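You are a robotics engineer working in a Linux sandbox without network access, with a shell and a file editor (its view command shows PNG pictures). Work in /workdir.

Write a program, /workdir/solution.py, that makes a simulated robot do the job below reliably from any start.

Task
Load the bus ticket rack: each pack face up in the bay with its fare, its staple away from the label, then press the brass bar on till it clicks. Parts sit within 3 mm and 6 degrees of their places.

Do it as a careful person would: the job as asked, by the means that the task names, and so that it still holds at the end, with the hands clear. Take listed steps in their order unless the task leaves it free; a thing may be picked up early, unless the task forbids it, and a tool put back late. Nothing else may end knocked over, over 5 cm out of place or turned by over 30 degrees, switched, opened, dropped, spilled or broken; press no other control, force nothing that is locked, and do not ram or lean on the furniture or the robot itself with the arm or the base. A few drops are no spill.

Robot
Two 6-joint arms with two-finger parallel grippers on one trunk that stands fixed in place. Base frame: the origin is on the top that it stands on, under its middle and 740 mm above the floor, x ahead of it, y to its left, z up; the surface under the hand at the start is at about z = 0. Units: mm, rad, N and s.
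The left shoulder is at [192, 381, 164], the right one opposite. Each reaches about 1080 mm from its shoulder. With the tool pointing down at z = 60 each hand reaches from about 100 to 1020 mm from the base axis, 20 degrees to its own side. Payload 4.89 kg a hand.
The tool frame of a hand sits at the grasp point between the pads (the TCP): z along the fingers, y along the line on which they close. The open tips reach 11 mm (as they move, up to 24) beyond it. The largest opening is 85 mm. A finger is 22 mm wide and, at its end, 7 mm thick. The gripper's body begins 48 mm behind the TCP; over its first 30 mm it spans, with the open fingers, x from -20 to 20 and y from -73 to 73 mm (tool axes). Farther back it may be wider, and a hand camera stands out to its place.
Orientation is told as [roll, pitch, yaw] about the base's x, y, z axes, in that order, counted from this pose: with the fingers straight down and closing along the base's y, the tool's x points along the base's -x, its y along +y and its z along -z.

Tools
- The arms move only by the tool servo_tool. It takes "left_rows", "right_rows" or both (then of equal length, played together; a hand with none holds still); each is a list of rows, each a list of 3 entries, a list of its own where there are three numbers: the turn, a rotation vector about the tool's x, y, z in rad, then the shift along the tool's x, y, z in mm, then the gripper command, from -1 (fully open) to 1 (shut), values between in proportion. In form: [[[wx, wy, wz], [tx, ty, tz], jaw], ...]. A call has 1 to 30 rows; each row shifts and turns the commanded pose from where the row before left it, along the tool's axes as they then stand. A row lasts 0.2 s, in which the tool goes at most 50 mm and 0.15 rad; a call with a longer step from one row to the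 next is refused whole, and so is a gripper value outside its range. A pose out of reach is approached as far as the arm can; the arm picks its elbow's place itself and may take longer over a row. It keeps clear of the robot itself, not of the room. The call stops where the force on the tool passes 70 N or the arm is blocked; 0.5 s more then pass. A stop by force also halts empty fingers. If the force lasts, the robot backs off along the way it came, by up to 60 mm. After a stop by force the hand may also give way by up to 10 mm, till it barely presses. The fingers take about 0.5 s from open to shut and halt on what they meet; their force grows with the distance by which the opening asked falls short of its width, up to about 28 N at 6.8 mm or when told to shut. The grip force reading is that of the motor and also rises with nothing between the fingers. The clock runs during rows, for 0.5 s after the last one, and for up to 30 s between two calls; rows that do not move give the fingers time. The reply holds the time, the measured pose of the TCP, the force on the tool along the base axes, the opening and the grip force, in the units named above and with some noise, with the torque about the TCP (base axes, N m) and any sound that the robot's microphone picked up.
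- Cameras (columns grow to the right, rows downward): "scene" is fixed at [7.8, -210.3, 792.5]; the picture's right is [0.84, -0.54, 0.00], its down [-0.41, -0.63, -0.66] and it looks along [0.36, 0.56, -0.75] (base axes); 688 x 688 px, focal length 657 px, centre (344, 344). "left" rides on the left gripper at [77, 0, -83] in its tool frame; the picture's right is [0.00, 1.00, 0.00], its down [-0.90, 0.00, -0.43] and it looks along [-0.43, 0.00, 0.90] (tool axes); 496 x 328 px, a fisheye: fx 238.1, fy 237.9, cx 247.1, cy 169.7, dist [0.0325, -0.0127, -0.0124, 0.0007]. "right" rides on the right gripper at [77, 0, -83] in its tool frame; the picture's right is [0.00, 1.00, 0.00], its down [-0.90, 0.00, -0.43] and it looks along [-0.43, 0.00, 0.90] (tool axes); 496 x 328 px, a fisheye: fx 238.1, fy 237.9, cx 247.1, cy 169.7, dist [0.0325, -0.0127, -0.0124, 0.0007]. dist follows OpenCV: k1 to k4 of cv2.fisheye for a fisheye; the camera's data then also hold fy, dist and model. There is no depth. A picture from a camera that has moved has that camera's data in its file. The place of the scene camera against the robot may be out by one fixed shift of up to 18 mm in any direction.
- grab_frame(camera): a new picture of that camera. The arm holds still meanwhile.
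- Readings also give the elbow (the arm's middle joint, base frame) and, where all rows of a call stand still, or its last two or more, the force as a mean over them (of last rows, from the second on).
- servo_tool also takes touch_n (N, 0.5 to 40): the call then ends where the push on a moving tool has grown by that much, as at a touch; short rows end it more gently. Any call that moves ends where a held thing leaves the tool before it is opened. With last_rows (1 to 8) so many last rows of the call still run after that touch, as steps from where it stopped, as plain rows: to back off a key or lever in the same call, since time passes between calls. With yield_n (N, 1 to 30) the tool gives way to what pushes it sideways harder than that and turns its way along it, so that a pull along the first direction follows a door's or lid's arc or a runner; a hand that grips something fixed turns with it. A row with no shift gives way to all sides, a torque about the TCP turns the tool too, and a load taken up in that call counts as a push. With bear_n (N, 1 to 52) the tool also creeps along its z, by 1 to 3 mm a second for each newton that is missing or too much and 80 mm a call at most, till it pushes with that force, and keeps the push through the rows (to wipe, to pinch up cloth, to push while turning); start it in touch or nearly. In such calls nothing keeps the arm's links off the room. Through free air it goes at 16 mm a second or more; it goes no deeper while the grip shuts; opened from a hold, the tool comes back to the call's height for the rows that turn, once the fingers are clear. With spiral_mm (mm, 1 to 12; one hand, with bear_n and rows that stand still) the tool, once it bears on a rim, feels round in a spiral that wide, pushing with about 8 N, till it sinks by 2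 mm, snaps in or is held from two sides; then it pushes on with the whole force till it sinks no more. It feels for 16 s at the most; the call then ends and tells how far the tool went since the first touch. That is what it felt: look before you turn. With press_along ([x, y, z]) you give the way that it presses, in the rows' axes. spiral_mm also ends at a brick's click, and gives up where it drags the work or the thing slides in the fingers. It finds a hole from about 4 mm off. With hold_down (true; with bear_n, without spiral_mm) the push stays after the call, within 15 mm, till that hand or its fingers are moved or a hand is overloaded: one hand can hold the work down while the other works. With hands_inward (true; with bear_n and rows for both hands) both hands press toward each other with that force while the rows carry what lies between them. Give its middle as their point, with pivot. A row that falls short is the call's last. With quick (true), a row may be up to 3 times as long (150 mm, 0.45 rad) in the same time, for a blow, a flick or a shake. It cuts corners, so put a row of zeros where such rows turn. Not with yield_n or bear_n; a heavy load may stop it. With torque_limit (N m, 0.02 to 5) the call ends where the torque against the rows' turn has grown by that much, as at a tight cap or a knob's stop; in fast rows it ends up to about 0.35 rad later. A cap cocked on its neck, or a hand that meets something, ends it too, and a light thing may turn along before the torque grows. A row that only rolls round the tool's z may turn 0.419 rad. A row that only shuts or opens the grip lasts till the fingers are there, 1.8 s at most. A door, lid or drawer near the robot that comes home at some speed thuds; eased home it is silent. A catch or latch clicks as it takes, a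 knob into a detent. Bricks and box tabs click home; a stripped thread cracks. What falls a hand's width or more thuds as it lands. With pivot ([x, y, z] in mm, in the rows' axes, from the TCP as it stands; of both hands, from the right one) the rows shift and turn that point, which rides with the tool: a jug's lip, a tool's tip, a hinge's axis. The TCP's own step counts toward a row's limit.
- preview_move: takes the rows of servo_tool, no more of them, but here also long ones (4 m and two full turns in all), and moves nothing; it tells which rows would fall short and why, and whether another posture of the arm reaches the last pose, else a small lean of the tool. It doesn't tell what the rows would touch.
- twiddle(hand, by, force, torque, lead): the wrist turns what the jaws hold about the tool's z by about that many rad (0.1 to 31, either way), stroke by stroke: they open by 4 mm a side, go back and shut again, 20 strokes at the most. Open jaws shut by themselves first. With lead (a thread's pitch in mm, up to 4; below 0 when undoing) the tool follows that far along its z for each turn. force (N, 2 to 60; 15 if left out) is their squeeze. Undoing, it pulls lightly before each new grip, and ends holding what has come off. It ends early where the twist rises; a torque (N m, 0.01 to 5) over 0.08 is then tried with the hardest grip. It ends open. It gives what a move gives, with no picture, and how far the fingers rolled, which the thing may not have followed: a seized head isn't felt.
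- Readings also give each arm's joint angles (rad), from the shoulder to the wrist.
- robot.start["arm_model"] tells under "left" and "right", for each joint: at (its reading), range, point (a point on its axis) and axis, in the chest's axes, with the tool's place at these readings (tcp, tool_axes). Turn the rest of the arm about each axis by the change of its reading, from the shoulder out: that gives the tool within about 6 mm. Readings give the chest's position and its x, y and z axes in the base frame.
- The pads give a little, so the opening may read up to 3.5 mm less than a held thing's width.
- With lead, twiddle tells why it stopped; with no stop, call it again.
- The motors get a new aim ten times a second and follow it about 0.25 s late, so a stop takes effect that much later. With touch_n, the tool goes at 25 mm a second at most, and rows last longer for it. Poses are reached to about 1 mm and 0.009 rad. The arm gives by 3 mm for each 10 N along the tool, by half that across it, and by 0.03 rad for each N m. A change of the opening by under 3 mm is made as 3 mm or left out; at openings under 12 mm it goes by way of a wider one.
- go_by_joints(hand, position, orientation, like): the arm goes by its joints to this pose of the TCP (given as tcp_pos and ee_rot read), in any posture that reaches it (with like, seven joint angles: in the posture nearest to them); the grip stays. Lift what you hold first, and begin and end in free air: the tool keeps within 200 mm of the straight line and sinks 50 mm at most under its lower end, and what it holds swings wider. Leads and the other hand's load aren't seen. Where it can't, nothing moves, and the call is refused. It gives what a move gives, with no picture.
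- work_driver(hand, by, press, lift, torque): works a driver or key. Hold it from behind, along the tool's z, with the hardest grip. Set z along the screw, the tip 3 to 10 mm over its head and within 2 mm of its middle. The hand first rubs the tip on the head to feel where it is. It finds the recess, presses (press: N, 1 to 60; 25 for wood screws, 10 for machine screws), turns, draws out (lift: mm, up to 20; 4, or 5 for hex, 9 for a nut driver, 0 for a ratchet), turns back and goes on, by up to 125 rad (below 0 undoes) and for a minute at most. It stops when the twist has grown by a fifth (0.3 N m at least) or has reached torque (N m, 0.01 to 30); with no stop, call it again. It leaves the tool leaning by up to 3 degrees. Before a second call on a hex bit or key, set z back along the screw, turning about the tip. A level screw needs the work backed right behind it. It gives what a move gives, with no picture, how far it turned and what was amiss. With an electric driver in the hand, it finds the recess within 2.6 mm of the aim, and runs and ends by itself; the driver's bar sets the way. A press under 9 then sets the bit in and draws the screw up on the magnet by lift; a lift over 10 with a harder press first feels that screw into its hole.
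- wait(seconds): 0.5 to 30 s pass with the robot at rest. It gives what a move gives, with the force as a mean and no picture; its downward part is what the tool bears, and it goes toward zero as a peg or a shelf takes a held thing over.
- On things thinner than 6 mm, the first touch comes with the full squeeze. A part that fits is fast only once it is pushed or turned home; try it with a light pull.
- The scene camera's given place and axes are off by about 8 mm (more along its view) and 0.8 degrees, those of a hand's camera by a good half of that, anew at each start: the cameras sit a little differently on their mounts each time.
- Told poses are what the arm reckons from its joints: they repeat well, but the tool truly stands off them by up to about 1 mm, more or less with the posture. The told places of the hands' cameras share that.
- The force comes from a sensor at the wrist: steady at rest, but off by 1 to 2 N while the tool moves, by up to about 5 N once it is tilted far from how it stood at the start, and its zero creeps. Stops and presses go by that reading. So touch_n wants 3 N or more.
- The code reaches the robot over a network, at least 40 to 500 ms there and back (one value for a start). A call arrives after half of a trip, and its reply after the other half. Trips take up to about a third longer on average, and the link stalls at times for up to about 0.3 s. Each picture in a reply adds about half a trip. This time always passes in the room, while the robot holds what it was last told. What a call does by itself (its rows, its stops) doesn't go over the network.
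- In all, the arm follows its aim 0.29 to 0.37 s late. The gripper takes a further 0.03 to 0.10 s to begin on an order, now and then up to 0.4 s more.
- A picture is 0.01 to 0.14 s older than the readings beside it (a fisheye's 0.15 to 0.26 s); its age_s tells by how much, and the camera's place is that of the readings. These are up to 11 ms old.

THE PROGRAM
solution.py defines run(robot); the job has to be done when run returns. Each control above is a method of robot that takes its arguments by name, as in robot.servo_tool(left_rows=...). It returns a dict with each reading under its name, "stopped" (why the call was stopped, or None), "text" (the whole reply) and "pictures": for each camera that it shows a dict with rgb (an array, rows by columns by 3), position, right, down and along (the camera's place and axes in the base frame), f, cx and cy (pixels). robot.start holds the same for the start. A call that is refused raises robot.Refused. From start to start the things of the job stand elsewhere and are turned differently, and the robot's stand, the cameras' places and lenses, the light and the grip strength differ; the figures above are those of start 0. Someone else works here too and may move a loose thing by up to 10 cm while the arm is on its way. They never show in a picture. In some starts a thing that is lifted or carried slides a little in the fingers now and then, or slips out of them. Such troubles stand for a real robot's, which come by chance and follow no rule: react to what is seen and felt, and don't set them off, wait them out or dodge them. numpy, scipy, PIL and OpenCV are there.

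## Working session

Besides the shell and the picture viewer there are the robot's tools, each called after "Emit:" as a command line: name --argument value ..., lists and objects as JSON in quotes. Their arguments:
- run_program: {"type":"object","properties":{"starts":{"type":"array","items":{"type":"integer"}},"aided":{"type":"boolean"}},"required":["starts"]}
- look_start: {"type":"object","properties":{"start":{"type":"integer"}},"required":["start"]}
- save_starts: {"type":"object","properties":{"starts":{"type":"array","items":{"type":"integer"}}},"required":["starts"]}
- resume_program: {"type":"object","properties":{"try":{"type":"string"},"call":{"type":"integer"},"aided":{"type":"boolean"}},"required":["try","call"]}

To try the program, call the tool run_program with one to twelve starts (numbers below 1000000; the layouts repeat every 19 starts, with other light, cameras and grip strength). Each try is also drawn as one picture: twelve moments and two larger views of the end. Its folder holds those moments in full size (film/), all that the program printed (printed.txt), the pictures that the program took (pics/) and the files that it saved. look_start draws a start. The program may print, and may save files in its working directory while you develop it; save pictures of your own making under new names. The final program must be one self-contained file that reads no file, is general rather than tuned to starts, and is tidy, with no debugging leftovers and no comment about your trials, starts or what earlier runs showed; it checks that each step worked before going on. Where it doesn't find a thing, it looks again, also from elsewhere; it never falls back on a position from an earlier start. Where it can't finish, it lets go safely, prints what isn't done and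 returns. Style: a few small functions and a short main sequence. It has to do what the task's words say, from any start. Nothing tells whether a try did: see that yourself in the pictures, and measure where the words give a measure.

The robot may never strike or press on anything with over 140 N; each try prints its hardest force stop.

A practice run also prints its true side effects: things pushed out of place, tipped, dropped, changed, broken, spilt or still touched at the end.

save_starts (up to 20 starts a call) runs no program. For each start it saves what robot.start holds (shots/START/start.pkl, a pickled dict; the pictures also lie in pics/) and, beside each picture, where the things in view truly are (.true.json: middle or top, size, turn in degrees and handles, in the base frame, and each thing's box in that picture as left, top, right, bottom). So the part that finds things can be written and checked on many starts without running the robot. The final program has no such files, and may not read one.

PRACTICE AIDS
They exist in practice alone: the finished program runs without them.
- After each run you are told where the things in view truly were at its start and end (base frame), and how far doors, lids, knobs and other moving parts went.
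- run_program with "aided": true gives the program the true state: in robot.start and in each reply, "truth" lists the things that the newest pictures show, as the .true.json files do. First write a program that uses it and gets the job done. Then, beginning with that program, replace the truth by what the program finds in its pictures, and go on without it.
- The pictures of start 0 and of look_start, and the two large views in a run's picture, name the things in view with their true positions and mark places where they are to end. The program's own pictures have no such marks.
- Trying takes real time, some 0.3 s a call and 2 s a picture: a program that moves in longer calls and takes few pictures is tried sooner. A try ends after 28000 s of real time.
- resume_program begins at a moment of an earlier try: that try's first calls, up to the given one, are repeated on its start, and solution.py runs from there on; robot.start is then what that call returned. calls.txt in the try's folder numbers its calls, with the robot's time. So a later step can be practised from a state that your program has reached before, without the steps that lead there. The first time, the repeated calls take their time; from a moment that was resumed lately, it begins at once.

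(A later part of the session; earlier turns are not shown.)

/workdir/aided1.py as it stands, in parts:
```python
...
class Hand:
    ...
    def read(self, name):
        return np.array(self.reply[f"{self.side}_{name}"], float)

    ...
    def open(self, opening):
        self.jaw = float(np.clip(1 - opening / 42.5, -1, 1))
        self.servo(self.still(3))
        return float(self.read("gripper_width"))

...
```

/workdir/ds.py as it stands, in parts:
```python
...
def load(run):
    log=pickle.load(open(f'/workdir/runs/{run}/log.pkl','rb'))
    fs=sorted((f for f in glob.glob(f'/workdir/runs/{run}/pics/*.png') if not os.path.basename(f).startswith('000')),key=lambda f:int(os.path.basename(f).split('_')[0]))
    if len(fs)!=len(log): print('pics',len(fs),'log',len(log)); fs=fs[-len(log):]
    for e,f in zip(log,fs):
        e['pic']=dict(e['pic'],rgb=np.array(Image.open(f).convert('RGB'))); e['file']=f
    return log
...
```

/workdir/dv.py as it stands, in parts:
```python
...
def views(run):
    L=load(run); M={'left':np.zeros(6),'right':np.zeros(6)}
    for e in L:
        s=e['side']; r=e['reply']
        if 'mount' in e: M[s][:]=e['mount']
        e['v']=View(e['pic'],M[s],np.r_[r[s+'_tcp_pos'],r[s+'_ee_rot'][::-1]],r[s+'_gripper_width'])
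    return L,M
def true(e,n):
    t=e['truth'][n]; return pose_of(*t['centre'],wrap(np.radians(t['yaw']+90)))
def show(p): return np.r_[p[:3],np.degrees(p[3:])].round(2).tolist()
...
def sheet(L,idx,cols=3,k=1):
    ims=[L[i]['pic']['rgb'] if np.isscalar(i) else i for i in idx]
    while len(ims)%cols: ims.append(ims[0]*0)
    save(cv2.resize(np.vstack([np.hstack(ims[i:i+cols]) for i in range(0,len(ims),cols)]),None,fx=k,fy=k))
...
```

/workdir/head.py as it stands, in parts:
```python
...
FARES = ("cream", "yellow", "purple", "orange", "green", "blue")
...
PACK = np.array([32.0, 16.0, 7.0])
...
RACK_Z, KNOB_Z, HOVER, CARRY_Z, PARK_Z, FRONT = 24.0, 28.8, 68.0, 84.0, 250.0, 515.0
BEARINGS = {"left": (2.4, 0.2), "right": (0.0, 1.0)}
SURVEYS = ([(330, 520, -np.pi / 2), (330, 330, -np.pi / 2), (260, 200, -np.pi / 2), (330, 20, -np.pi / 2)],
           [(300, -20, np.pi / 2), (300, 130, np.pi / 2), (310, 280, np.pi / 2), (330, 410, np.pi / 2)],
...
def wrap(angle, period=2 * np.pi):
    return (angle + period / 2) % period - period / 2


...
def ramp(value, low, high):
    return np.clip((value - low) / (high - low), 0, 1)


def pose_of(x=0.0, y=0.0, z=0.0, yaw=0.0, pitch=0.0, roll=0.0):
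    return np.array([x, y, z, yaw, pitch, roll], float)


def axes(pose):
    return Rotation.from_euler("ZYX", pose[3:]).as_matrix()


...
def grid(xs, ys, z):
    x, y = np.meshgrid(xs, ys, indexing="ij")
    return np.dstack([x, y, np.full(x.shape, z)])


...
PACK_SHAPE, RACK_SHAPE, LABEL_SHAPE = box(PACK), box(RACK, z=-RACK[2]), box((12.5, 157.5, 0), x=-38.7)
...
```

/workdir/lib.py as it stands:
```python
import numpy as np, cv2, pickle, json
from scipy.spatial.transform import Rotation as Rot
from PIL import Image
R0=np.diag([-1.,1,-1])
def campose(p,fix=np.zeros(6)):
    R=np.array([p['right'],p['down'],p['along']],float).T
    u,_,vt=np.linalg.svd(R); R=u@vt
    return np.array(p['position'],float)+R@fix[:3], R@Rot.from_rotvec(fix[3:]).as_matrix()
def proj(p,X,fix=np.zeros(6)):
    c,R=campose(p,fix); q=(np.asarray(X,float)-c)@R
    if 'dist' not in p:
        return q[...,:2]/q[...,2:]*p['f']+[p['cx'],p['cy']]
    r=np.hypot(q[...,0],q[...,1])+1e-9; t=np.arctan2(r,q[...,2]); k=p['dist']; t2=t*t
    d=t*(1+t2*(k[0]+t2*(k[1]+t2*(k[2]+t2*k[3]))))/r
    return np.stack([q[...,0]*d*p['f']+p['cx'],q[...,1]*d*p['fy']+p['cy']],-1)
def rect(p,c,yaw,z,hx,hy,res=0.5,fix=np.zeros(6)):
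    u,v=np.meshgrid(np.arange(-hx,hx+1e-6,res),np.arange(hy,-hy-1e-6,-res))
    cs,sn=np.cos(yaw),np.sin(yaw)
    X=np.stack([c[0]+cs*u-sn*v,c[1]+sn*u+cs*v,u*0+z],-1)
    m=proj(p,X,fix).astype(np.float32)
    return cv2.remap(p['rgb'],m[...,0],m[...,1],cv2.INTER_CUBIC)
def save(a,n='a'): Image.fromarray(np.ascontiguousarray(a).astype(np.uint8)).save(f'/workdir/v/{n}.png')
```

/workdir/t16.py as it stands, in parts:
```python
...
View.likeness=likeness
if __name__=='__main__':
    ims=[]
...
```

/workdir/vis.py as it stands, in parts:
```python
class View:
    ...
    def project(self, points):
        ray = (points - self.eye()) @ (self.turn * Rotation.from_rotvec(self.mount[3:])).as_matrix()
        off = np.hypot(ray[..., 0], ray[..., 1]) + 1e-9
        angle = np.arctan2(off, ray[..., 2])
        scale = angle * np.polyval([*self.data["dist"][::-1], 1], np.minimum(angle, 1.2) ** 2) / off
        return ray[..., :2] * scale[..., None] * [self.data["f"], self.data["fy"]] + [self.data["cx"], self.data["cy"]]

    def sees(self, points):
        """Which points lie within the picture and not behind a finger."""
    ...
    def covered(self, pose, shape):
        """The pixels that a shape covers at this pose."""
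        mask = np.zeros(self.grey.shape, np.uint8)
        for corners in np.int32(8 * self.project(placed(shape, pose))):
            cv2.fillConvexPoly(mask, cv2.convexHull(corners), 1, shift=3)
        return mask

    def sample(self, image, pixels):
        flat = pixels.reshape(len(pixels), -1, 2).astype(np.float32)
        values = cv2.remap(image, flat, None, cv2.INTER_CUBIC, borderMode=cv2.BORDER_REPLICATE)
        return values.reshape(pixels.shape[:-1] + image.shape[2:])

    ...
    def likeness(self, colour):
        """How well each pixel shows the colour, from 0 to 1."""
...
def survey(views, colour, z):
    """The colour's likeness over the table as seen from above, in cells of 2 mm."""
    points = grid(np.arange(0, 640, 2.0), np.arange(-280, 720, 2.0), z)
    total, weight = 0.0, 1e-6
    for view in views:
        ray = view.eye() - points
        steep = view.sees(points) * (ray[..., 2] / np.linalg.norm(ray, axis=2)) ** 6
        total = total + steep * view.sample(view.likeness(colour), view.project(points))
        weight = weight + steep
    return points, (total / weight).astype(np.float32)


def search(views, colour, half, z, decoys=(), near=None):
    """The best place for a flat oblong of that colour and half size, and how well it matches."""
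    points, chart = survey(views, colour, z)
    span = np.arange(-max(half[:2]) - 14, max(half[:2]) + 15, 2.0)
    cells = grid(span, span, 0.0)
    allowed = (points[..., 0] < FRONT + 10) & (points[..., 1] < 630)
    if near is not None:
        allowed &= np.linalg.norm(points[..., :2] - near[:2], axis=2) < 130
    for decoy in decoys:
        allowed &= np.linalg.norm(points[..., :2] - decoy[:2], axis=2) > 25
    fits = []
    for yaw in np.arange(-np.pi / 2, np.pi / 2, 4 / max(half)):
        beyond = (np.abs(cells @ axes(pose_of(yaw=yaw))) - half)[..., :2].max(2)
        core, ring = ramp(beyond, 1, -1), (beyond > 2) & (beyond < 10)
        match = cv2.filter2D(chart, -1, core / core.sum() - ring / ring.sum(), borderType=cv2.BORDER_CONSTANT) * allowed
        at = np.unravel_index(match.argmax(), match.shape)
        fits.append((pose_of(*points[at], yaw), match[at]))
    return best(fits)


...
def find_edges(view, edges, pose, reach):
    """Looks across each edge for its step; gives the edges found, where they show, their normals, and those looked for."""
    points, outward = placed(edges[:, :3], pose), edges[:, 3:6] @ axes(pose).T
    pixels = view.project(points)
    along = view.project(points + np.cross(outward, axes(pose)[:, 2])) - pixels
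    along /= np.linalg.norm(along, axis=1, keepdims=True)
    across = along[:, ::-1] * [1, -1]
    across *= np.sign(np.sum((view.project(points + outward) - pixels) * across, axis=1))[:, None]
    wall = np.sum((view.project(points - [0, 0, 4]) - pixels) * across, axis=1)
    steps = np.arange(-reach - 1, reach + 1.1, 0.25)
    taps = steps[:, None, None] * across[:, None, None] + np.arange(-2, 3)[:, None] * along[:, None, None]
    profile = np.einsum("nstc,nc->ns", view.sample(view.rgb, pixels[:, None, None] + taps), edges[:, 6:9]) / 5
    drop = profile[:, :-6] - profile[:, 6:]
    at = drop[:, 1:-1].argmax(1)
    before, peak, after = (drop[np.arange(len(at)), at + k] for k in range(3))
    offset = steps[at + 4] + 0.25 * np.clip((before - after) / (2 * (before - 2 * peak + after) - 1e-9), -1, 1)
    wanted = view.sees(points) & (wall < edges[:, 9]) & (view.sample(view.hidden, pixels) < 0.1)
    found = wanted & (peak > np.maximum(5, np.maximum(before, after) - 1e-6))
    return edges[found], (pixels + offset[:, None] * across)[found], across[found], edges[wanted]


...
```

Emit:
run_program --starts '[71,68,142,113,129,131,145,133,106,147,146,143]' --aided true

```text
start 71: the program ran to its end; ended at 76 s after 54 calls; force stops 0; side effects: none; picture: runs/020_start71/film.png
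truly, at the start (base frame, mm): ticket rack middle [377.0, 230.0, 23.0], turned -90.0 degrees; cream ticket pack middle [186.0, 240.0, 7.0], turned -178.0 degrees; yellow ticket pack middle [299.0, 518.0, 7.0], turned -148.0 degrees; purple ticket pack middle [393.0, -42.0, 7.0], turned 20.0 degrees; orange ticket pack middle [250.0, 395.0, 7.0], turned -37.0 degrees; green ticket pack middle [271.0, 87.0, 7.0], turned 104.0 degrees; blue ticket pack middle [158.0, 21.0, 7.0], turned 54.0 degrees; keeper bar middle [485.0, 285.0, 11.0], turned -94.0 degrees; leaflet middle [626.0, 131.0, 133.0], turned -89.0 degrees; letter k block middle [455.0, -175.0, 12.0], turned -95.0 degrees; letter r block middle [325.0, -112.0, 12.0], turned -101.0 degrees; letter j block middle [390.0, -175.0, 12.0], turned -93.0 degrees; letter l block middle [325.0, -175.0, 12.0], turned -96.0 degrees; letter u block middle [260.0, -112.0, 12.0], turned -83.0 degrees; letter u block middle [260.0, -175.0, 12.0], turned -101.0 degrees; leaflet middle [639.0, -330.0, 133.0], turned -90.0 degrees
truly, at the end (base frame, mm): ticket rack middle [377.0, 230.0, 23.0], turned -90.0 degrees; cream ticket pack middle [186.0, 240.0, 7.0], turned -178.0 degrees; yellow ticket pack middle [299.0, 518.0, 7.0], turned -148.0 degrees; purple ticket pack middle [393.0, -42.0, 7.0], turned 20.0 degrees; orange ticket pack middle [250.0, 395.0, 7.0], turned -37.0 degrees; green ticket pack middle [271.0, 87.0, 7.0], turned 104.0 degrees; blue ticket pack middle [158.0, 21.0, 7.0], turned 54.0 degrees; keeper bar middle [485.0, 285.0, 11.0], turned -94.0 degrees; letter u block middle [260.0, -112.0, 12.0], turned -83.0 degrees; letter r block middle [325.0, -112.0, 12.0], turned -101.0 degrees; letter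 u block middle [260.0, -175.0, 12.0], turned -101.0 degrees; letter k block middle [455.0, -175.0, 12.0], turned -95.0 degrees; type chase middle [375.0, -330.0, 8.0], turned -90.0 degrees

start 68: the program ran to its end; ended at 69 s after 55 calls; force stops 0; side effects: none; picture: runs/020_start68/film.png
truly, at the start (base frame, mm): ticket rack middle [367.0, 162.0, 23.0], turned 91.0 degrees; cream ticket pack middle [173.0, 158.0, 7.0], turned -170.0 degrees; yellow ticket pack middle [256.0, 297.0, 7.0], turned 99.0 degrees; purple ticket pack middle [133.0, 248.0, 7.0], turned -168.0 degrees; orange ticket pack middle [183.0, 370.0, 7.0], turned -49.0 degrees; green ticket pack middle [247.0, 155.0, 7.0], turned 21.0 degrees; blue ticket pack middle [283.0, -82.0, 7.0], turned -7.0 degrees; keeper bar middle [481.0, 103.0, 11.0], turned 93.0 degrees; leaflet middle [629.0, 184.0, 133.0], turned -93.0 degrees; letter r block middle [325.0, -162.0, 12.0], turned -101.0 degrees; letter k block middle [455.0, -225.0, 12.0], turned -95.0 degrees; letter j block middle [390.0, -225.0, 12.0], turned -93.0 degrees; letter u block middle [260.0, -162.0, 12.0], turned -83.0 degrees; letter l block middle [325.0, -225.0, 12.0], turned -96.0 degrees; letter u block middle [260.0, -225.0, 12.0], turned -101.0 degrees
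truly, at the end (base frame, mm): ticket rack middle [367.0, 162.0, 23.0], turned 91.0 degrees; cream ticket pack middle [173.0, 158.0, 7.0], turned -170.0 degrees; yellow ticket pack middle [256.0, 297.0, 7.0], turned 99.0 degrees; purple ticket pack middle [133.0, 248.0, 7.0], turned -168.0 degrees; orange ticket pack middle [183.0, 370.0, 7.0], turned -49.0 degrees; green ticket pack middle [247.0, 155.0, 7.0], turned 21.0 degrees; blue ticket pack middle [283.0, -82.0, 7.0], turned -7.0 degrees; keeper bar middle [481.0, 103.0, 11.0], turned 93.0 degrees; leaflet middle [629.0, 184.0, 133.0], turned -93.0 degrees

start 142: the program ran to its end; ended at 87 s after 55 calls; force stops 0; side effects: none; picture: runs/020_start142/film.png
truly, at the start (base frame, mm): ticket rack middle [384.0, 257.0, 23.0], turned -88.0 degrees; cream ticket pack middle [295.0, 14.0, 7.0], turned -169.0 degrees; yellow ticket pack middle [139.0, 262.0, 7.0], turned -78.0 degrees; purple ticket pack middle [259.0, 162.0, 7.0], turned -81.0 degrees; orange ticket pack middle [344.0, 538.0, 7.0], turned -128.0 degrees; green ticket pack middle [160.0, 2.0, 7.0], turned 127.0 degrees; blue ticket pack middle [233.0, 278.0, 7.0], turned -45.0 degrees; keeper bar middle [488.0, 183.0, 11.0], turned -94.0 degrees; letter r block middle [325.0, -112.0, 12.0], turned -101.0 degrees; letter u block middle [260.0, -112.0, 12.0], turned -83.0 degrees; letter j block middle [390.0, -175.0, 12.0], turned -93.0 degrees; letter l block middle [325.0, -175.0, 12.0], turned -96.0 degrees; letter k block middle [455.0, -175.0, 12.0], turned -95.0 degrees; letter u block middle [260.0, -175.0, 12.0], turned -101.0 degrees; leaflet middle [641.0, 235.0, 133.0], turned -91.0 degrees
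truly, at the end (base frame, mm): ticket rack middle [384.0, 257.0, 23.0], turned -88.0 degrees; cream ticket pack middle [295.0, 14.0, 7.0], turned -169.0 degrees; yellow ticket pack middle [139.0, 262.0, 7.0], turned -78.0 degrees; purple ticket pack middle [259.0, 162.0, 7.0], turned -81.0 degrees; orange ticket pack middle [344.0, 538.0, 7.0], turned -128.0 degrees; green ticket pack middle [160.0, 2.0, 7.0], turned 127.0 degrees; blue ticket pack middle [233.0, 278.0, 7.0], turned -45.0 degrees; keeper bar middle [488.0, 183.0, 11.0], turned -94.0 degrees; letter u block middle [260.0, -112.0, 12.0], turned -83.0 degrees; letter r block middle [325.0, -112.0, 12.0], turned -101.0 degrees

start 113: the program ran to its end; ended at 71 s after 55 calls; force stops 0; side effects: none; picture: runs/020_start113/film.png
truly, at the start (base frame, mm): ticket rack middle [391.0, 241.0, 23.0], turned -93.0 degrees; cream ticket pack middle [167.0, 207.0, 7.0], turned 43.0 degrees; yellow ticket pack middle [273.0, 553.0, 7.0], turned -160.0 degrees; purple ticket pack middle [432.0, 14.0, 7.0], turned -79.0 degrees; orange ticket pack middle [272.0, 345.0, 7.0], turned -129.0 degrees; green ticket pack middle [210.0, 92.0, 7.0], turned -7.0 degrees; blue ticket pack middle [314.0, -54.0, 7.0], turned -116.0 degrees; keeper bar middle [480.0, 230.0, 11.0], turned -88.0 degrees; letter k block middle [455.0, -175.0, 12.0], turned -95.0 degrees; letter r block middle [325.0, -112.0, 12.0], turned -101.0 degrees; letter j block middle [390.0, -175.0, 12.0], turned -93.0 degrees; leaflet middle [619.0, 312.0, 133.0], turned -93.0 degrees; letter l block middle [325.0, -175.0, 12.0], turned -96.0 degrees; letter u block middle [260.0, -112.0, 12.0], turned -83.0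 degrees; letter u block middle [260.0, -175.0, 12.0], turned -101.0 degrees; leaflet middle [639.0, -330.0, 133.0], turned -90.0 degrees
truly, at the end (base frame, mm): ticket rack middle [391.0, 241.0, 23.0], turned -93.0 degrees; cream ticket pack middle [167.0, 207.0, 7.0], turned 43.0 degrees; yellow ticket pack middle [273.0, 553.0, 7.0], turned -160.0 degrees; purple ticket pack middle [432.0, 14.0, 7.0], turned -79.0 degrees; orange ticket pack middle [272.0, 345.0, 7.0], turned -129.0 degrees; green ticket pack middle [210.0, 92.0, 7.0], turned -7.0 degrees; blue ticket pack middle [314.0, -54.0, 7.0], turned -116.0 degrees; keeper bar middle [480.0, 230.0, 11.0], turned -88.0 degrees; letter r block middle [325.0, -112.0, 12.0], turned -101.0 degrees; letter u block middle [260.0, -112.0, 12.0], turned -83.0 degrees; letter l block middle [325.0, -175.0, 12.0], turned -96.0 degrees; letter u block middle [260.0, -175.0, 12.0], turned -101.0 degrees; letter k block middle [455.0, -175.0, 12.0], turned -95.0 degrees; type chase middle [375.0, -330.0, 8.0], turned -90.0 degrees; leaflet middle [639.0, -330.0, 133.0], turned -90.0 degrees

start 129: the program ran to its end; ended at 94 s after 56 calls; force stops 0; side effects: none; picture: runs/020_start129/film.png
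truly, at the start (base frame, mm): ticket rack middle [374.0, 203.0, 23.0], turned -88.0 degrees; cream ticket pack middle [274.0, 267.0, 7.0], turned -5.0 degrees; yellow ticket pack middle [170.0, 364.0, 7.0], turned 151.0 degrees; purple ticket pack middle [238.0, -27.0, 7.0], turned 141.0 degrees; orange ticket pack middle [251.0, 128.0, 7.0], turned -170.0 degrees; green ticket pack middle [148.0, 144.0, 7.0], turned 103.0 degrees; blue ticket pack middle [262.0, 366.0, 7.0], turned -78.0 degrees; keeper bar middle [484.0, 85.0, 11.0], turned -89.0 degrees; leaflet middle [631.0, 144.0, 133.0], turned -88.0 degrees; letter r block middle [325.0, -162.0, 12.0], turned -101.0 degrees; letter k block middle [455.0, -225.0, 12.0], turned -95.0 degrees; letter j block middle [390.0, -225.0, 12.0], turned -93.0 degrees; letter u block middle [260.0, -162.0, 12.0], turned -83.0 degrees; letter l block middle [325.0, -225.0, 12.0], turned -96.0 degrees; letter u block middle [260.0, -225.0, 12.0], turned -101.0 degrees
truly, at the end (base frame, mm): ticket rack middle [374.0, 203.0, 23.0], turned -88.0 degrees; cream ticket pack middle [274.0, 267.0, 7.0], turned -5.0 degrees; yellow ticket pack middle [170.0, 364.0, 7.0], turned 151.0 degrees; purple ticket pack middle [238.0, -27.0, 7.0], turned 141.0 degrees; orange ticket pack middle [251.0, 128.0, 7.0], turned -170.0 degrees; green ticket pack middle [148.0, 144.0, 7.0], turned 103.0 degrees; blue ticket pack middle [262.0, 366.0, 7.0], turned -78.0 degrees; keeper bar middle [484.0, 85.0, 11.0], turned -89.0 degrees; leaflet middle [631.0, 144.0, 133.0], turned -88.0 degrees

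start 131: the program ran to its end; ended at 87 s after 55 calls; force stops 0; side effects: none; picture: runs/020_start131/film.png
truly, at the start (base frame, mm): ticket rack middle [363.0, 201.0, 23.0], turned -80.0 degrees; cream ticket pack middle [133.0, 3.0, 7.0], turned -99.0 degrees; yellow ticket pack middle [322.0, 516.0, 7.0], turned 59.0 degrees; purple ticket pack middle [230.0, 114.0, 7.0], turned 176.0 degrees; orange ticket pack middle [187.0, 379.0, 7.0], turned 34.0 degrees; green ticket pack middle [105.0, 123.0, 7.0], turned 11.0 degrees; blue ticket pack middle [231.0, 225.0, 7.0], turned -153.0 degrees; keeper bar middle [472.0, 260.0, 11.0], turned -89.0 degrees; leaflet middle [622.0, 134.0, 133.0], turned -86.0 degrees; letter k block middle [455.0, -175.0, 12.0], turned -95.0 degrees; letter r block middle [325.0, -112.0, 12.0], turned -101.0 degrees; letter j block middle [390.0, -175.0, 12.0], turned -93.0 degrees; letter l block middle [325.0, -175.0, 12.0], turned -96.0 degrees; letter u block middle [260.0, -112.0, 12.0], turned -83.0 degrees; letter u block middle [260.0, -175.0, 12.0], turned -101.0 degrees; leaflet middle [639.0, -330.0, 133.0], turned -90.0 degrees
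truly, at the end (base frame, mm): ticket rack middle [363.0, 201.0, 23.0], turned -80.0 degrees; cream ticket pack middle [133.0, 3.0, 7.0], turned -99.0 degrees; yellow ticket pack middle [322.0, 516.0, 7.0], turned 59.0 degrees; purple ticket pack middle [230.0, 114.0, 7.0], turned 176.0 degrees; orange ticket pack middle [187.0, 379.0, 7.0], turned 34.0 degrees; green ticket pack middle [105.0, 123.0, 7.0], turned 11.0 degrees; blue ticket pack middle [231.0, 225.0, 7.0], turned -153.0 degrees; keeper bar middle [472.0, 260.0, 11.0], turned -89.0 degrees; letter r block middle [325.0, -112.0, 12.0], turned -101.0 degrees; leaflet middle [622.0, 134.0, 133.0], turned -86.0 degrees; letter j block middle [390.0, -175.0, 12.0], turned -93.0 degrees

start 145: the program ran to its end; ended at 73 s after 55 calls; force stops 0; side effects: none; picture: runs/020_start145/film.png
truly, at the start (base frame, mm): ticket rack middle [391.0, 246.0, 23.0], turned -91.0 degrees; cream ticket pack middle [186.0, 228.0, 7.0], turned 93.0 degrees; yellow ticket pack middle [175.0, 323.0, 7.0], turned -127.0 degrees; purple ticket pack middle [274.0, 294.0, 7.0], turned 174.0 degrees; orange ticket pack middle [150.0, 164.0, 7.0], turned 72.0 degrees; green ticket pack middle [260.0, 153.0, 7.0], turned -29.0 degrees; blue ticket pack middle [269.0, 21.0, 7.0], turned -60.0 degrees; keeper bar middle [481.0, 231.0, 11.0], turned -89.0 degrees; letter r block middle [325.0, -112.0, 12.0], turned -101.0 degrees; letter u block middle [260.0, -112.0, 12.0], turned -83.0 degrees; letter j block middle [390.0, -175.0, 12.0], turned -93.0 degrees; letter l block middle [325.0, -175.0, 12.0], turned -96.0 degrees; letter k block middle [455.0, -175.0, 12.0], turned -95.0 degrees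; leaflet middle [626.0, 227.0, 133.0], turned -86.0 degrees; letter u block middle [260.0, -175.0, 12.0], turned -101.0 degrees
truly, at the end (base frame, mm): ticket rack middle [391.0, 246.0, 23.0], turned -91.0 degrees; cream ticket pack middle [186.0, 228.0, 7.0], turned 93.0 degrees; yellow ticket pack middle [175.0, 323.0, 7.0], turned -127.0 degrees; purple ticket pack middle [274.0, 294.0, 7.0], turned 174.0 degrees; orange ticket pack middle [150.0, 164.0, 7.0], turned 72.0 degrees; green ticket pack middle [260.0, 153.0, 7.0], turned -29.0 degrees; blue ticket pack middle [269.0, 21.0, 7.0], turned -60.0 degrees; keeper bar middle [481.0, 231.0, 11.0], turned -89.0 degrees; letter u block middle [260.0, -112.0, 12.0], turned -83.0 degrees; letter r block middle [325.0, -112.0, 12.0], turned -101.0 degrees; letter u block middle [260.0, -175.0, 12.0], turned -101.0 degrees; letter l block middle [325.0, -175.0, 12.0], turned -96.0 degrees; letter j block middle [390.0, -175.0, 12.0], turned -93.0 degrees; letter k block middle [455.0, -175.0, 12.0], turned -95.0 degrees; type chase middle [375.0, -330.0, 8.0], turned -90.0 degrees; leaflet middle [626.0, 227.0, 133.0], turned -86.0 degrees

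start 133: the program ran to its end; ended at 98 s after 55 calls; force stops 0; side effects: none; picture: runs/020_start133/film.png
truly, at the start (base frame, mm): ticket rack middle [373.0, 225.0, 23.0], turned -87.0 degrees; cream ticket pack middle [213.0, 200.0, 7.0], turned 85.0 degrees; yellow ticket pack middle [365.0, 474.0, 7.0], turned -10.0 degrees; purple ticket pack middle [225.0, 112.0, 7.0], turned -42.0 degrees; orange ticket pack middle [259.0, 343.0, 7.0], turned -92.0 degrees; green ticket pack middle [96.0, 313.0, 7.0], turned -102.0 degrees; blue ticket pack middle [234.0, 285.0, 7.0], turned -106.0 degrees; keeper bar middle [468.0, 239.0, 11.0], turned -89.0 degrees; leaflet middle [618.0, 213.0, 133.0], turned -93.0 degrees; letter r block middle [325.0, -112.0, 12.0], turned -101.0 degrees; letter k block middle [455.0, -175.0, 12.0], turned -95.0 degrees; letter j block middle [390.0, -175.0, 12.0], turned -93.0 degrees; letter u block middle [260.0, -112.0, 12.0], turned -83.0 degrees; letter l block middle [325.0, -175.0, 12.0], turned -96.0 degrees; letter u block middle [260.0, -175.0, 12.0], turned -101.0 degrees
truly, at the end (base frame, mm): ticket rack middle [373.0, 225.0, 23.0], turned -87.0 degrees; cream ticket pack middle [213.0, 200.0, 7.0], turned 85.0 degrees; yellow ticket pack middle [365.0, 474.0, 7.0], turned -10.0 degrees; purple ticket pack middle [225.0, 112.0, 7.0], turned -42.0 degrees; orange ticket pack middle [259.0, 343.0, 7.0], turned -92.0 degrees; green ticket pack middle [96.0, 313.0, 7.0], turned -102.0 degrees; blue ticket pack middle [234.0, 285.0, 7.0], turned -106.0 degrees; keeper bar middle [468.0, 239.0, 11.0], turned -89.0 degrees; leaflet middle [618.0, 213.0, 133.0], turned -93.0 degrees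; letter u block middle [260.0, -112.0, 12.0], turned -83.0 degrees; letter r block middle [325.0, -112.0, 12.0], turned -101.0 degrees

start 106: the program ran to its end; ended at 71 s after 55 calls; force stops 0; side effects: none; picture: runs/020_start106/film.png
truly, at the start (base frame, mm): ticket rack middle [367.0, 162.0, 23.0], turned 91.0 degrees; cream ticket pack middle [173.0, 158.0, 7.0], turned -170.0 degrees; yellow ticket pack middle [256.0, 297.0, 7.0], turned 99.0 degrees; purple ticket pack middle [133.0, 248.0, 7.0], turned -168.0 degrees; orange ticket pack middle [183.0, 370.0, 7.0], turned -49.0 degrees; green ticket pack middle [247.0, 155.0, 7.0], turned 21.0 degrees; blue ticket pack middle [283.0, -82.0, 7.0], turned -7.0 degrees; keeper bar middle [481.0, 103.0, 11.0], turned 93.0 degrees; leaflet middle [629.0, 184.0, 133.0], turned -93.0 degrees; letter r block middle [325.0, -162.0, 12.0], turned -101.0 degrees; letter k block middle [455.0, -225.0, 12.0], turned -95.0 degrees; letter j block middle [390.0, -225.0, 12.0], turned -93.0 degrees; letter u block middle [260.0, -162.0, 12.0], turned -83.0 degrees; letter l block middle [325.0, -225.0, 12.0], turned -96.0 degrees; letter u block middle [260.0, -225.0, 12.0], turned -101.0 degrees
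truly, at the end (base frame, mm): ticket rack middle [367.0, 162.0, 23.0], turned 91.0 degrees; cream ticket pack middle [173.0, 158.0, 7.0], turned -170.0 degrees; yellow ticket pack middle [256.0, 297.0, 7.0], turned 99.0 degrees; purple ticket pack middle [133.0, 248.0, 7.0], turned -168.0 degrees; orange ticket pack middle [183.0, 370.0, 7.0], turned -49.0 degrees; green ticket pack middle [247.0, 155.0, 7.0], turned 21.0 degrees; blue ticket pack middle [283.0, -82.0, 7.0], turned -7.0 degrees; keeper bar middle [481.0, 103.0, 11.0], turned 93.0 degrees; leaflet middle [629.0, 184.0, 133.0], turned -93.0 degrees

start 147: the program ran to its end; ended at 75 s after 54 calls; force stops 0; side effects: none; picture: runs/020_start147/film.png
truly, at the start (base frame, mm): ticket rack middle [377.0, 230.0, 23.0], turned -90.0 degrees; cream ticket pack middle [186.0, 240.0, 7.0], turned -178.0 degrees; yellow ticket pack middle [299.0, 518.0, 7.0], turned -148.0 degrees; purple ticket pack middle [393.0, -42.0, 7.0], turned 20.0 degrees; orange ticket pack middle [250.0, 395.0, 7.0], turned -37.0 degrees; green ticket pack middle [271.0, 87.0, 7.0], turned 104.0 degrees; blue ticket pack middle [158.0, 21.0, 7.0], turned 54.0 degrees; keeper bar middle [485.0, 285.0, 11.0], turned -94.0 degrees; leaflet middle [626.0, 131.0, 133.0], turned -89.0 degrees; letter k block middle [455.0, -175.0, 12.0], turned -95.0 degrees; letter r block middle [325.0, -112.0, 12.0], turned -101.0 degrees; letter j block middle [390.0, -175.0, 12.0], turned -93.0 degrees; letter l block middle [325.0, -175.0, 12.0], turned -96.0 degrees; letter u block middle [260.0, -112.0, 12.0], turned -83.0 degrees; letter u block middle [260.0, -175.0, 12.0], turned -101.0 degrees
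truly, at the end (base frame, mm): ticket rack middle [377.0, 230.0, 23.0], turned -90.0 degrees; cream ticket pack middle [186.0, 240.0, 7.0], turned -178.0 degrees; yellow ticket pack middle [299.0, 518.0, 7.0], turned -148.0 degrees; purple ticket pack middle [393.0, -42.0, 7.0], turned 20.0 degrees; orange ticket pack middle [250.0, 395.0, 7.0], turned -37.0 degrees; green ticket pack middle [271.0, 87.0, 7.0], turned 104.0 degrees; blue ticket pack middle [158.0, 21.0, 7.0], turned 54.0 degrees; keeper bar middle [485.0, 285.0, 11.0], turned -94.0 degrees; letter u block middle [260.0, -112.0, 12.0], turned -83.0 degrees; letter r block middle [325.0, -112.0, 12.0], turned -101.0 degrees; letter u block middle [260.0, -175.0, 12.0], turned -101.0 degrees; letter l block middle [325.0, -175.0, 12.0], turned -96.0 degrees

start 146: the program ran to its end; ended at 67 s after 55 calls; force stops 0; side effects: none; picture: runs/020_start146/film.png
truly, at the start (base frame, mm): ticket rack middle [384.0, 220.0, 23.0], turned -90.0 degrees; cream ticket pack middle [276.0, 437.0, 7.0], turned 158.0 degrees; yellow ticket pack middle [263.0, 259.0, 7.0], turned -153.0 degrees; purple ticket pack middle [275.0, -5.0, 7.0], turned -83.0 degrees; orange ticket pack middle [281.0, 148.0, 7.0], turned -174.0 degrees; green ticket pack middle [117.0, 126.0, 7.0], turned 154.0 degrees; blue ticket pack middle [155.0, 346.0, 7.0], turned 159.0 degrees; keeper bar middle [473.0, 171.0, 11.0], turned -93.0 degrees; letter k block middle [455.0, -175.0, 12.0], turned -95.0 degrees; letter r block middle [325.0, -112.0, 12.0], turned -101.0 degrees; leaflet middle [623.0, 275.0, 133.0], turned -91.0 degrees; letter j block middle [390.0, -175.0, 12.0], turned -93.0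 degrees; letter l block middle [325.0, -175.0, 12.0], turned -96.0 degrees; letter u block middle [260.0, -112.0, 12.0], turned -83.0 degrees; letter u block middle [260.0, -175.0, 12.0], turned -101.0 degrees
truly, at the end (base frame, mm): ticket rack middle [384.0, 220.0, 23.0], turned -90.0 degrees; cream ticket pack middle [276.0, 437.0, 7.0], turned 158.0 degrees; yellow ticket pack middle [263.0, 259.0, 7.0], turned -153.0 degrees; purple ticket pack middle [275.0, -5.0, 7.0], turned -83.0 degrees; orange ticket pack middle [281.0, 148.0, 7.0], turned -174.0 degrees; green ticket pack middle [117.0, 126.0, 7.0], turned 154.0 degrees; blue ticket pack middle [155.0, 346.0, 7.0], turned 159.0 degrees; keeper bar middle [473.0, 171.0, 11.0], turned -93.0 degrees; leaflet middle [623.0, 275.0, 133.0], turned -91.0 degrees; letter u block middle [260.0, -112.0, 12.0], turned -83.0 degrees; letter r block middle [325.0, -112.0, 12.0], turned -101.0 degrees; letter u block middle [260.0, -175.0, 12.0], turned -101.0 degrees; letter l block middle [325.0, -175.0, 12.0], turned -96.0 degrees

start 143: the program ran to its end; ended at 82 s after 55 calls; force stops 0; side effects: none; picture: runs/020_start143/film.png
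truly, at the start (base frame, mm): ticket rack middle [378.0, 194.0, 23.0], turned -90.0 degrees; cream ticket pack middle [197.0, 345.0, 7.0], turned -166.0 degrees; yellow ticket pack middle [323.0, 475.0, 7.0], turned 26.0 degrees; purple ticket pack middle [185.0, 70.0, 7.0], turned -42.0 degrees; orange ticket pack middle [123.0, 239.0, 7.0], turned -39.0 degrees; green ticket pack middle [234.0, 245.0, 7.0], turned -57.0 degrees; blue ticket pack middle [242.0, -28.0, 7.0], turned 152.0 degrees; keeper bar middle [493.0, 128.0, 11.0], turned -102.0 degrees; letter r block middle [325.0, -112.0, 12.0], turned -101.0 degrees; letter u block middle [260.0, -112.0, 12.0], turned -83.0 degrees; leaflet middle [650.0, 214.0, 133.0], turned -90.0 degrees; letter j block middle [390.0, -175.0, 12.0], turned -93.0 degrees; letter l block middle [325.0, -175.0, 12.0], turned -96.0 degrees; letter k block middle [455.0, -175.0, 12.0], turned -95.0 degrees; letter u block middle [260.0, -175.0, 12.0], turned -101.0 degrees
truly, at the end (base frame, mm): ticket rack middle [378.0, 194.0, 23.0], turned -90.0 degrees; cream ticket pack middle [197.0, 345.0, 7.0], turned -166.0 degrees; yellow ticket pack middle [323.0, 475.0, 7.0], turned 26.0 degrees; purple ticket pack middle [185.0, 70.0, 7.0], turned -42.0 degrees; orange ticket pack middle [123.0, 239.0, 7.0], turned -39.0 degrees; green ticket pack middle [234.0, 245.0, 7.0], turned -57.0 degrees; blue ticket pack middle [242.0, -28.0, 7.0], turned 152.0 degrees; keeper bar middle [493.0, 128.0, 11.0], turned -102.0 degrees; letter u block middle [260.0, -112.0, 12.0], turned -83.0 degrees; letter r block middle [325.0, -112.0, 12.0], turned -101.0 degrees; letter u block middle [260.0, -175.0, 12.0], turned -101.0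 degrees; letter l block middle [325.0, -175.0, 12.0], turned -96.0 degrees; letter j block middle [390.0, -175.0, 12.0], turned -93.0 degrees; letter k block middle [455.0, -175.0, 12.0], turned -95.0 degrees; type chase middle [375.0, -330.0, 8.0], turned -90.0 degrees
```

```bash
cd /workdir
cat ds.py; cat > t19.py <<'E'
from dv import *
import glob,os
RS=[os.path.basename(r) for r in sorted(glob.glob('runs/020*'))]
ims=[]
for r in RS:
    L,M=views(r)
    for e in L:
        if e['tag'].startswith('hover cream') or e['tag'].startswith('hover blue'):
            c=e['tag'].split()[1]; v=e['v']; p=true(e,c+' ticket pack'); q=v.project(p[:3])
            f=lambda x: cv2.getRectSubPix(x,(82,120),(float(q[0]),float(q[1])))
            a=f(v.data['rgb']).copy(); cv2.putText(a,r[9:],(0,10),0,.4,(255,0,0)); ims+=[a,f(np.dstack([v.likeness(c)*255]*3).astype(np.uint8))]
sheet(None,ims,18,1)
E
python3 t19.py
```

```text
import pickle,glob,os,numpy as np
from PIL import Image
def load(run):
    log=pickle.load(open(f'/workdir/runs/{run}/log.pkl','rb'))
    fs=sorted((f for f in glob.glob(f'/workdir/runs/{run}/pics/*.png') if not os.path.basename(f).startswith('000')),key=lambda f:int(os.path.basename(f).split('_')[0]))
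    if len(fs)!=len(log): print('pics',len(fs),'log',len(log)); fs=fs[-len(log):]
    for e,f in zip(log,fs):
        e['pic']=dict(e['pic'],rgb=np.array(Image.open(f).convert('RGB'))); e['file']=f
    return log
RUNS=['006_start0']+[f'008_start{s}' for s in (19,20,22,30,32,36)]
```

View /workdir/v/a.png

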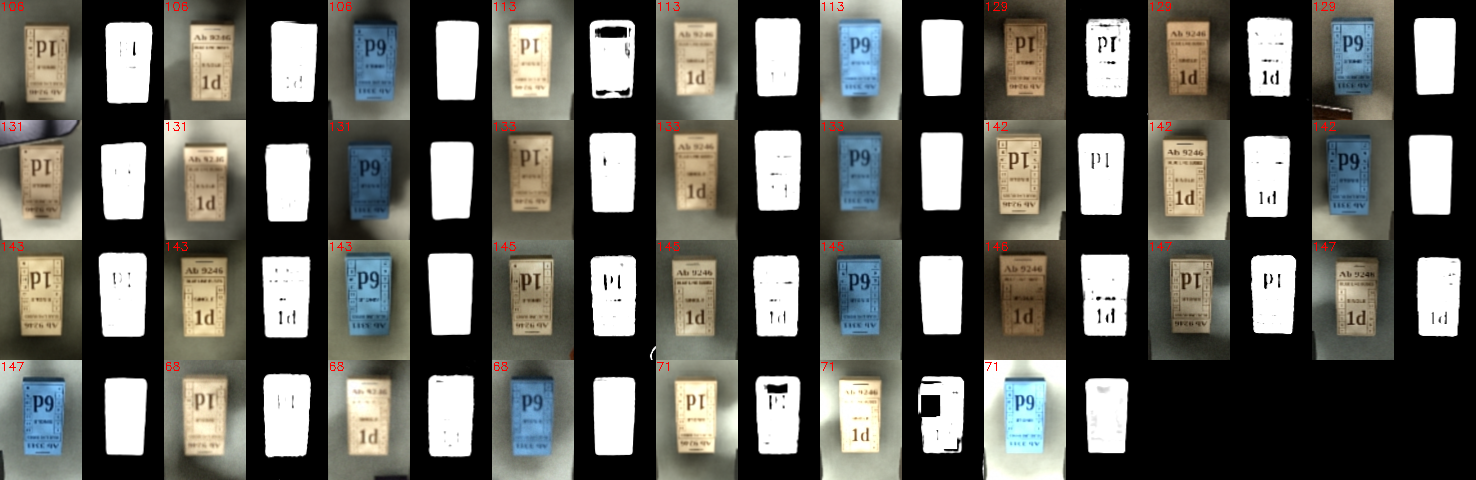

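```bash
cd /workdir && cat > t20.py <<'E'
from dv import *
import glob,os,sys
RS=[os.path.basename(r) for r in sorted(glob.glob('runs/020*')+glob.glob('runs/01[2-6]*'))]
def sets():
    for r in RS:
        L,M=views(r); 
        for s in M: M[s][:]=0
        T=L[11] if r.startswith('020') else L[7]
        groups=[L[:4],L[4:8],L[8:12]] if r.startswith('020') else [L[:4]]
        if r.startswith('020'):
            S=[e for e in L if e['tag']=='survey']
            groups=[[e for e in S if abs(wrap(e['v'].tool[3]-y))<.3] for y in (np.pi/2,0,-np.pi/2)]; T=S[-1]
        for k,g in enumerate(groups):
            V=[e['v'] for e in g]; rack=true(T,'ticket rack'); rack[2]=24
            for v in V: v.label=v.covered(rack,LABEL_SHAPE)
            yield r,k,V,T
def scores(V,T,c):
    p=true(T,c+' ticket pack')
    points,chart=survey(V,c,12)
    span=np.arange(-46,47,2.0); cells=grid(span,span,0.0); m=np.full(chart.shape,-1.)
    for yaw in np.arange(-np.pi/2,np.pi/2,4/32):
        beyond=(np.abs(cells@axes(pose_of(yaw=yaw)))-PACK)[...,:2].max(2)
        core,ring=ramp(beyond,1,-1),(beyond>2)&(beyond<10)
        m=np.maximum(m,cv2.filter2D(chart,-1,core/core.sum()-ring/ring.sum(),borderType=cv2.BORDER_CONSTANT))
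    m*=ALLOWED(points)
    d=np.linalg.norm(points[...,:2]-p[:2],axis=2); f=m*(d>50); at=np.unravel_index(f.argmax(),f.shape)
    return m[d<25].max(),f.max(),points[at][:2]
ALLOWED=lambda points:(points[...,0]<FRONT+10)&(points[...,1]<630)
def report(colours,lim=0.25):
    S=[]
    for r,k,V,T in sets():
        for c in colours:
            t,f,at=scores(V,T,c); S.append((t,f))
            if t-f<lim: print(r,k,c,round(t,2),round(f,2),at,show(true(T,c+' ticket pack'))[:2])
    S=np.array(S); print('true',np.percentile(S[:,0],[0,5,25,50]).round(2),'false',np.percentile(S[:,1],[50,75,95,100]).round(2),'wrong',(S[:,0]<S[:,1]).sum(),len(S))
if __name__=='__main__':
    report(['cream']); report(FARES[1:],0.3)
E
time python3 t20.py
```

```text
016_start68 0 cream 0.55 0.57 [ 98. 408.] [173.0, 158.0]
016_start71 0 cream 0.46 0.56 [ 76. 424.] [186.0, 240.0]
020_start131 0 cream 0.62 0.54 [522. 312.] [133.0, 3.0]
020_start131 1 cream 0.23 0.44 [524. 306.] [133.0, 3.0]
020_start131 2 cream 0.44 0.6 [100. 400.] [133.0, 3.0]
020_start146 1 cream 0.5 0.37 [374.  78.] [276.0, 437.0]
020_start68 0 cream 0.57 0.58 [ 96. 410.] [173.0, 158.0]
020_start71 0 cream 0.35 0.57 [ 76. 424.] [186.0, 240.0]
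020_start71 1 cream 0.72 0.52 [ 340. -230.] [186.0, 240.0]
020_start71 2 cream 0.53 0.7 [ 70. 412.] [186.0, 240.0]
true [0.23 0.46 0.75 0.87] false [0.37 0.41 0.57 0.7 ] wrong 7 59
012_start39 0 orange 0.71 0.48 [408. 112.] [169.0, 349.0]
016_start71 0 purple 0.44 0.47 [ 42. 556.] [393.0, -42.0]
016_start71 0 orange 0.43 0.28 [400. 124.] [250.0, 395.0]
016_start71 0 blue 0.2 0.11 [274.  80.] [158.0, 21.0]
020_start113 2 yellow 0.0 0.28 [470. 208.] [273.0, 553.0]
020_start129 1 yellow 0.45 0.29 [476.  62.] [170.0, 364.0]
020_start131 2 yellow 0.0 0.3 [470. 232.] [322.0, 516.0]
020_start133 1 green 0.12 0.12 [146. 302.] [96.0, 313.0]
020_start133 2 yellow 0.36 0.28 [462. 220.] [365.0, 474.0]
020_start142 2 orange 0.0 0.21 [410. 182.] [344.0, 538.0]
020_start143 2 yellow 0.29 0.38 [494. 154.] [323.0, 475.0]
020_start147 2 yellow 0.0 0.32 [484. 306.] [299.0, 518.0]
020_start71 0 purple 0.46 0.45 [ 42. 556.] [393.0, -42.0]
020_start71 0 orange 0.44 0.27 [400. 124.] [250.0, 395.0]
020_start71 0 blue 0.2 0.11 [276.  80.] [158.0, 21.0]
020_start71 1 yellow 0.62 0.76 [248. 386.] [299.0, 518.0]
020_start71 1 purple 0.72 0.52 [238. 550.] [393.0, -42.0]
020_start71 1 orange 0.15 0.52 [408. 352.] [250.0, 395.0]
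020_start71 1 blue 0.33 0.22 [270.  88.] [158.0, 21.0]
020_start71 2 yellow 0.0 0.71 [250. 394.] [299.0, 518.0]
020_start71 2 purple 0.52 0.5 [ 236. -144.] [393.0, -42.0]
020_start71 2 orange 0.16 0.36 [392. 180.] [250.0, 395.0]
020_start71 2 green 0.24 0.02 [222.  98.] [271.0, 87.0]
020_start71 2 blue 0.31 0.38 [270.  86.] [158.0, 21.0]
true [0.   0.41 0.86 0.92] false [0.14 0.25 0.38 0.76] wrong 11 295
real	5m5.764s
user	4m59.676s
sys	0m4.664s
```

```bash
cd /workdir && python3 - <<'E'
def sub(f,a,b,n=1):
    s=open(f).read(); assert s.count(a)>=1,(f,a); 
    if n==1: assert s.count(a)==1,(f,a,s.count(a))
    open(f,'w').write(s.replace(a,b))
sub('vis.py','''        steep = view.sees(points) * (ray[..., 2] / np.linalg.norm(ray, axis=2)) ** 6
        total = total + steep * view.sample(view.likeness(colour), view.project(points))
        weight = weight + steep
''','''        pixels = view.project(points)
        exposed = 1 - 0.95 * ramp(view.sample(view.soft[..., 1], pixels), 225, 250)
        trust = view.sees(points) * exposed * (ray[..., 2] / np.linalg.norm(ray, axis=2)) ** 6
        total = total + trust * view.sample(view.likeness(colour), pixels)
        weight = weight + trust
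''')
sub('vis.py','''    allowed = (points[..., 0] < FRONT + 10) & (points[..., 1] < 630)
''','''    x, y = points[..., 0], points[..., 1]
    allowed = (x < FRONT + 10) & (y < 630) & (np.hypot((x - 60).clip(0), (420 - y).clip(0)) > 90)
''')
sub('head.py','[(330, 520, -np.pi / 2), (330, 330, -np.pi / 2), (260, 200, -np.pi / 2), (330, 20, -np.pi / 2)]','[(280, 430, -np.pi / 2), (330, 300, -np.pi / 2), (240, 160, -np.pi / 2), (300, 10, -np.pi / 2)]')
E
cat > t21.py <<'E'
import t20
from t20 import *
t20.ALLOWED=lambda p:(p[...,0]<FRONT+10)&(p[...,1]<630)&(np.hypot((p[...,0]-60).clip(0),(420-p[...,1]).clip(0))>90)
if sys.argv[1]=='c': report(['cream'])
else:
    t20.RS[:]=[r for r in RS if r.startswith('020')]; report(FARES[1:],0.3)
E
(python3 t21.py c > v/c.txt &  python3 t21.py o > v/o.txt; wait); cat v/c.txt v/o.txt; python3 - <<'E'
import json,glob
for s in range(19):
    T=json.load(open(f'/workdir/shots/{s}/pics/000_scene.true.json')); T=T if isinstance(T,list) else T.get('things',T)
    print([ (t['name'][:2],*map(int,t['centre'][:2])) for t in T if 'pack' in t['name'] and t['centre'][1]>400],end='')
E
```

```text
016_start68 0 cream 0.59 0.34 [328. 178.] [173.0, 158.0]
016_start71 0 cream 0.48 0.42 [376. 102.] [186.0, 240.0]
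020_start131 0 cream 0.64 0.55 [522. 312.] [133.0, 3.0]
020_start131 1 cream 0.24 0.49 [524. 296.] [133.0, 3.0]
020_start131 2 cream 0.45 0.48 [522. 244.] [133.0, 3.0]
020_start146 1 cream 0.5 0.37 [374.  78.] [276.0, 437.0]
020_start71 0 cream 0.46 0.42 [376. 102.] [186.0, 240.0]
020_start71 2 cream 0.51 0.64 [ 342. -228.] [186.0, 240.0]
true [0.24 0.48 0.79 0.87] false [0.35 0.41 0.5  0.64] wrong 3 59
020_start113 2 yellow 0.0 0.28 [470. 208.] [273.0, 553.0]
020_start129 1 yellow 0.45 0.3 [476.  62.] [170.0, 364.0]
020_start131 2 yellow 0.0 0.3 [470. 232.] [322.0, 516.0]
020_start133 1 green 0.12 0.12 [146. 302.] [96.0, 313.0]
020_start133 2 yellow 0.36 0.28 [462. 220.] [365.0, 474.0]
020_start142 2 orange 0.0 0.21 [410. 182.] [344.0, 538.0]
020_start143 2 yellow 0.29 0.38 [494. 154.] [323.0, 475.0]
020_start147 2 yellow 0.0 0.32 [484. 306.] [299.0, 518.0]
020_start71 0 purple 0.53 0.41 [ 490. -154.] [393.0, -42.0]
020_start71 0 orange 0.44 0.27 [400. 124.] [250.0, 395.0]
020_start71 0 blue 0.31 0.17 [202.  -4.] [158.0, 21.0]
020_start71 1 yellow 0.6 0.75 [248. 386.] [299.0, 518.0]
020_start71 1 orange 0.16 0.52 [408. 352.] [250.0, 395.0]
020_start71 1 blue 0.37 0.1 [270.  90.] [158.0, 21.0]
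020_start71 2 yellow 0.0 0.71 [250. 394.] [299.0, 518.0]
020_start71 2 purple 0.57 0.51 [ 236. -144.] [393.0, -42.0]
020_start71 2 orange 0.16 0.36 [392. 180.] [250.0, 395.0]
020_start71 2 blue 0.47 0.2 [272.  86.] [158.0, 21.0]
true [0.   0.31 0.85 0.91] false [0.14 0.23 0.38 0.75] wrong 9 180
[('ye', 366, 474)][('bl', 260, 458)][('cr', 198, 410), ('or', 353, 526)][('or', 204, 427)][('cr', 289, 518)][][][('or', 329, 462)][('cr', 249, 441)][('or', 344, 538)][('ye', 324, 475)][][][('cr', 276, 437)][('ye', 299, 518)][][('or', 462, 452)][('ye', 322, 516)][('ye', 273, 553)]
```

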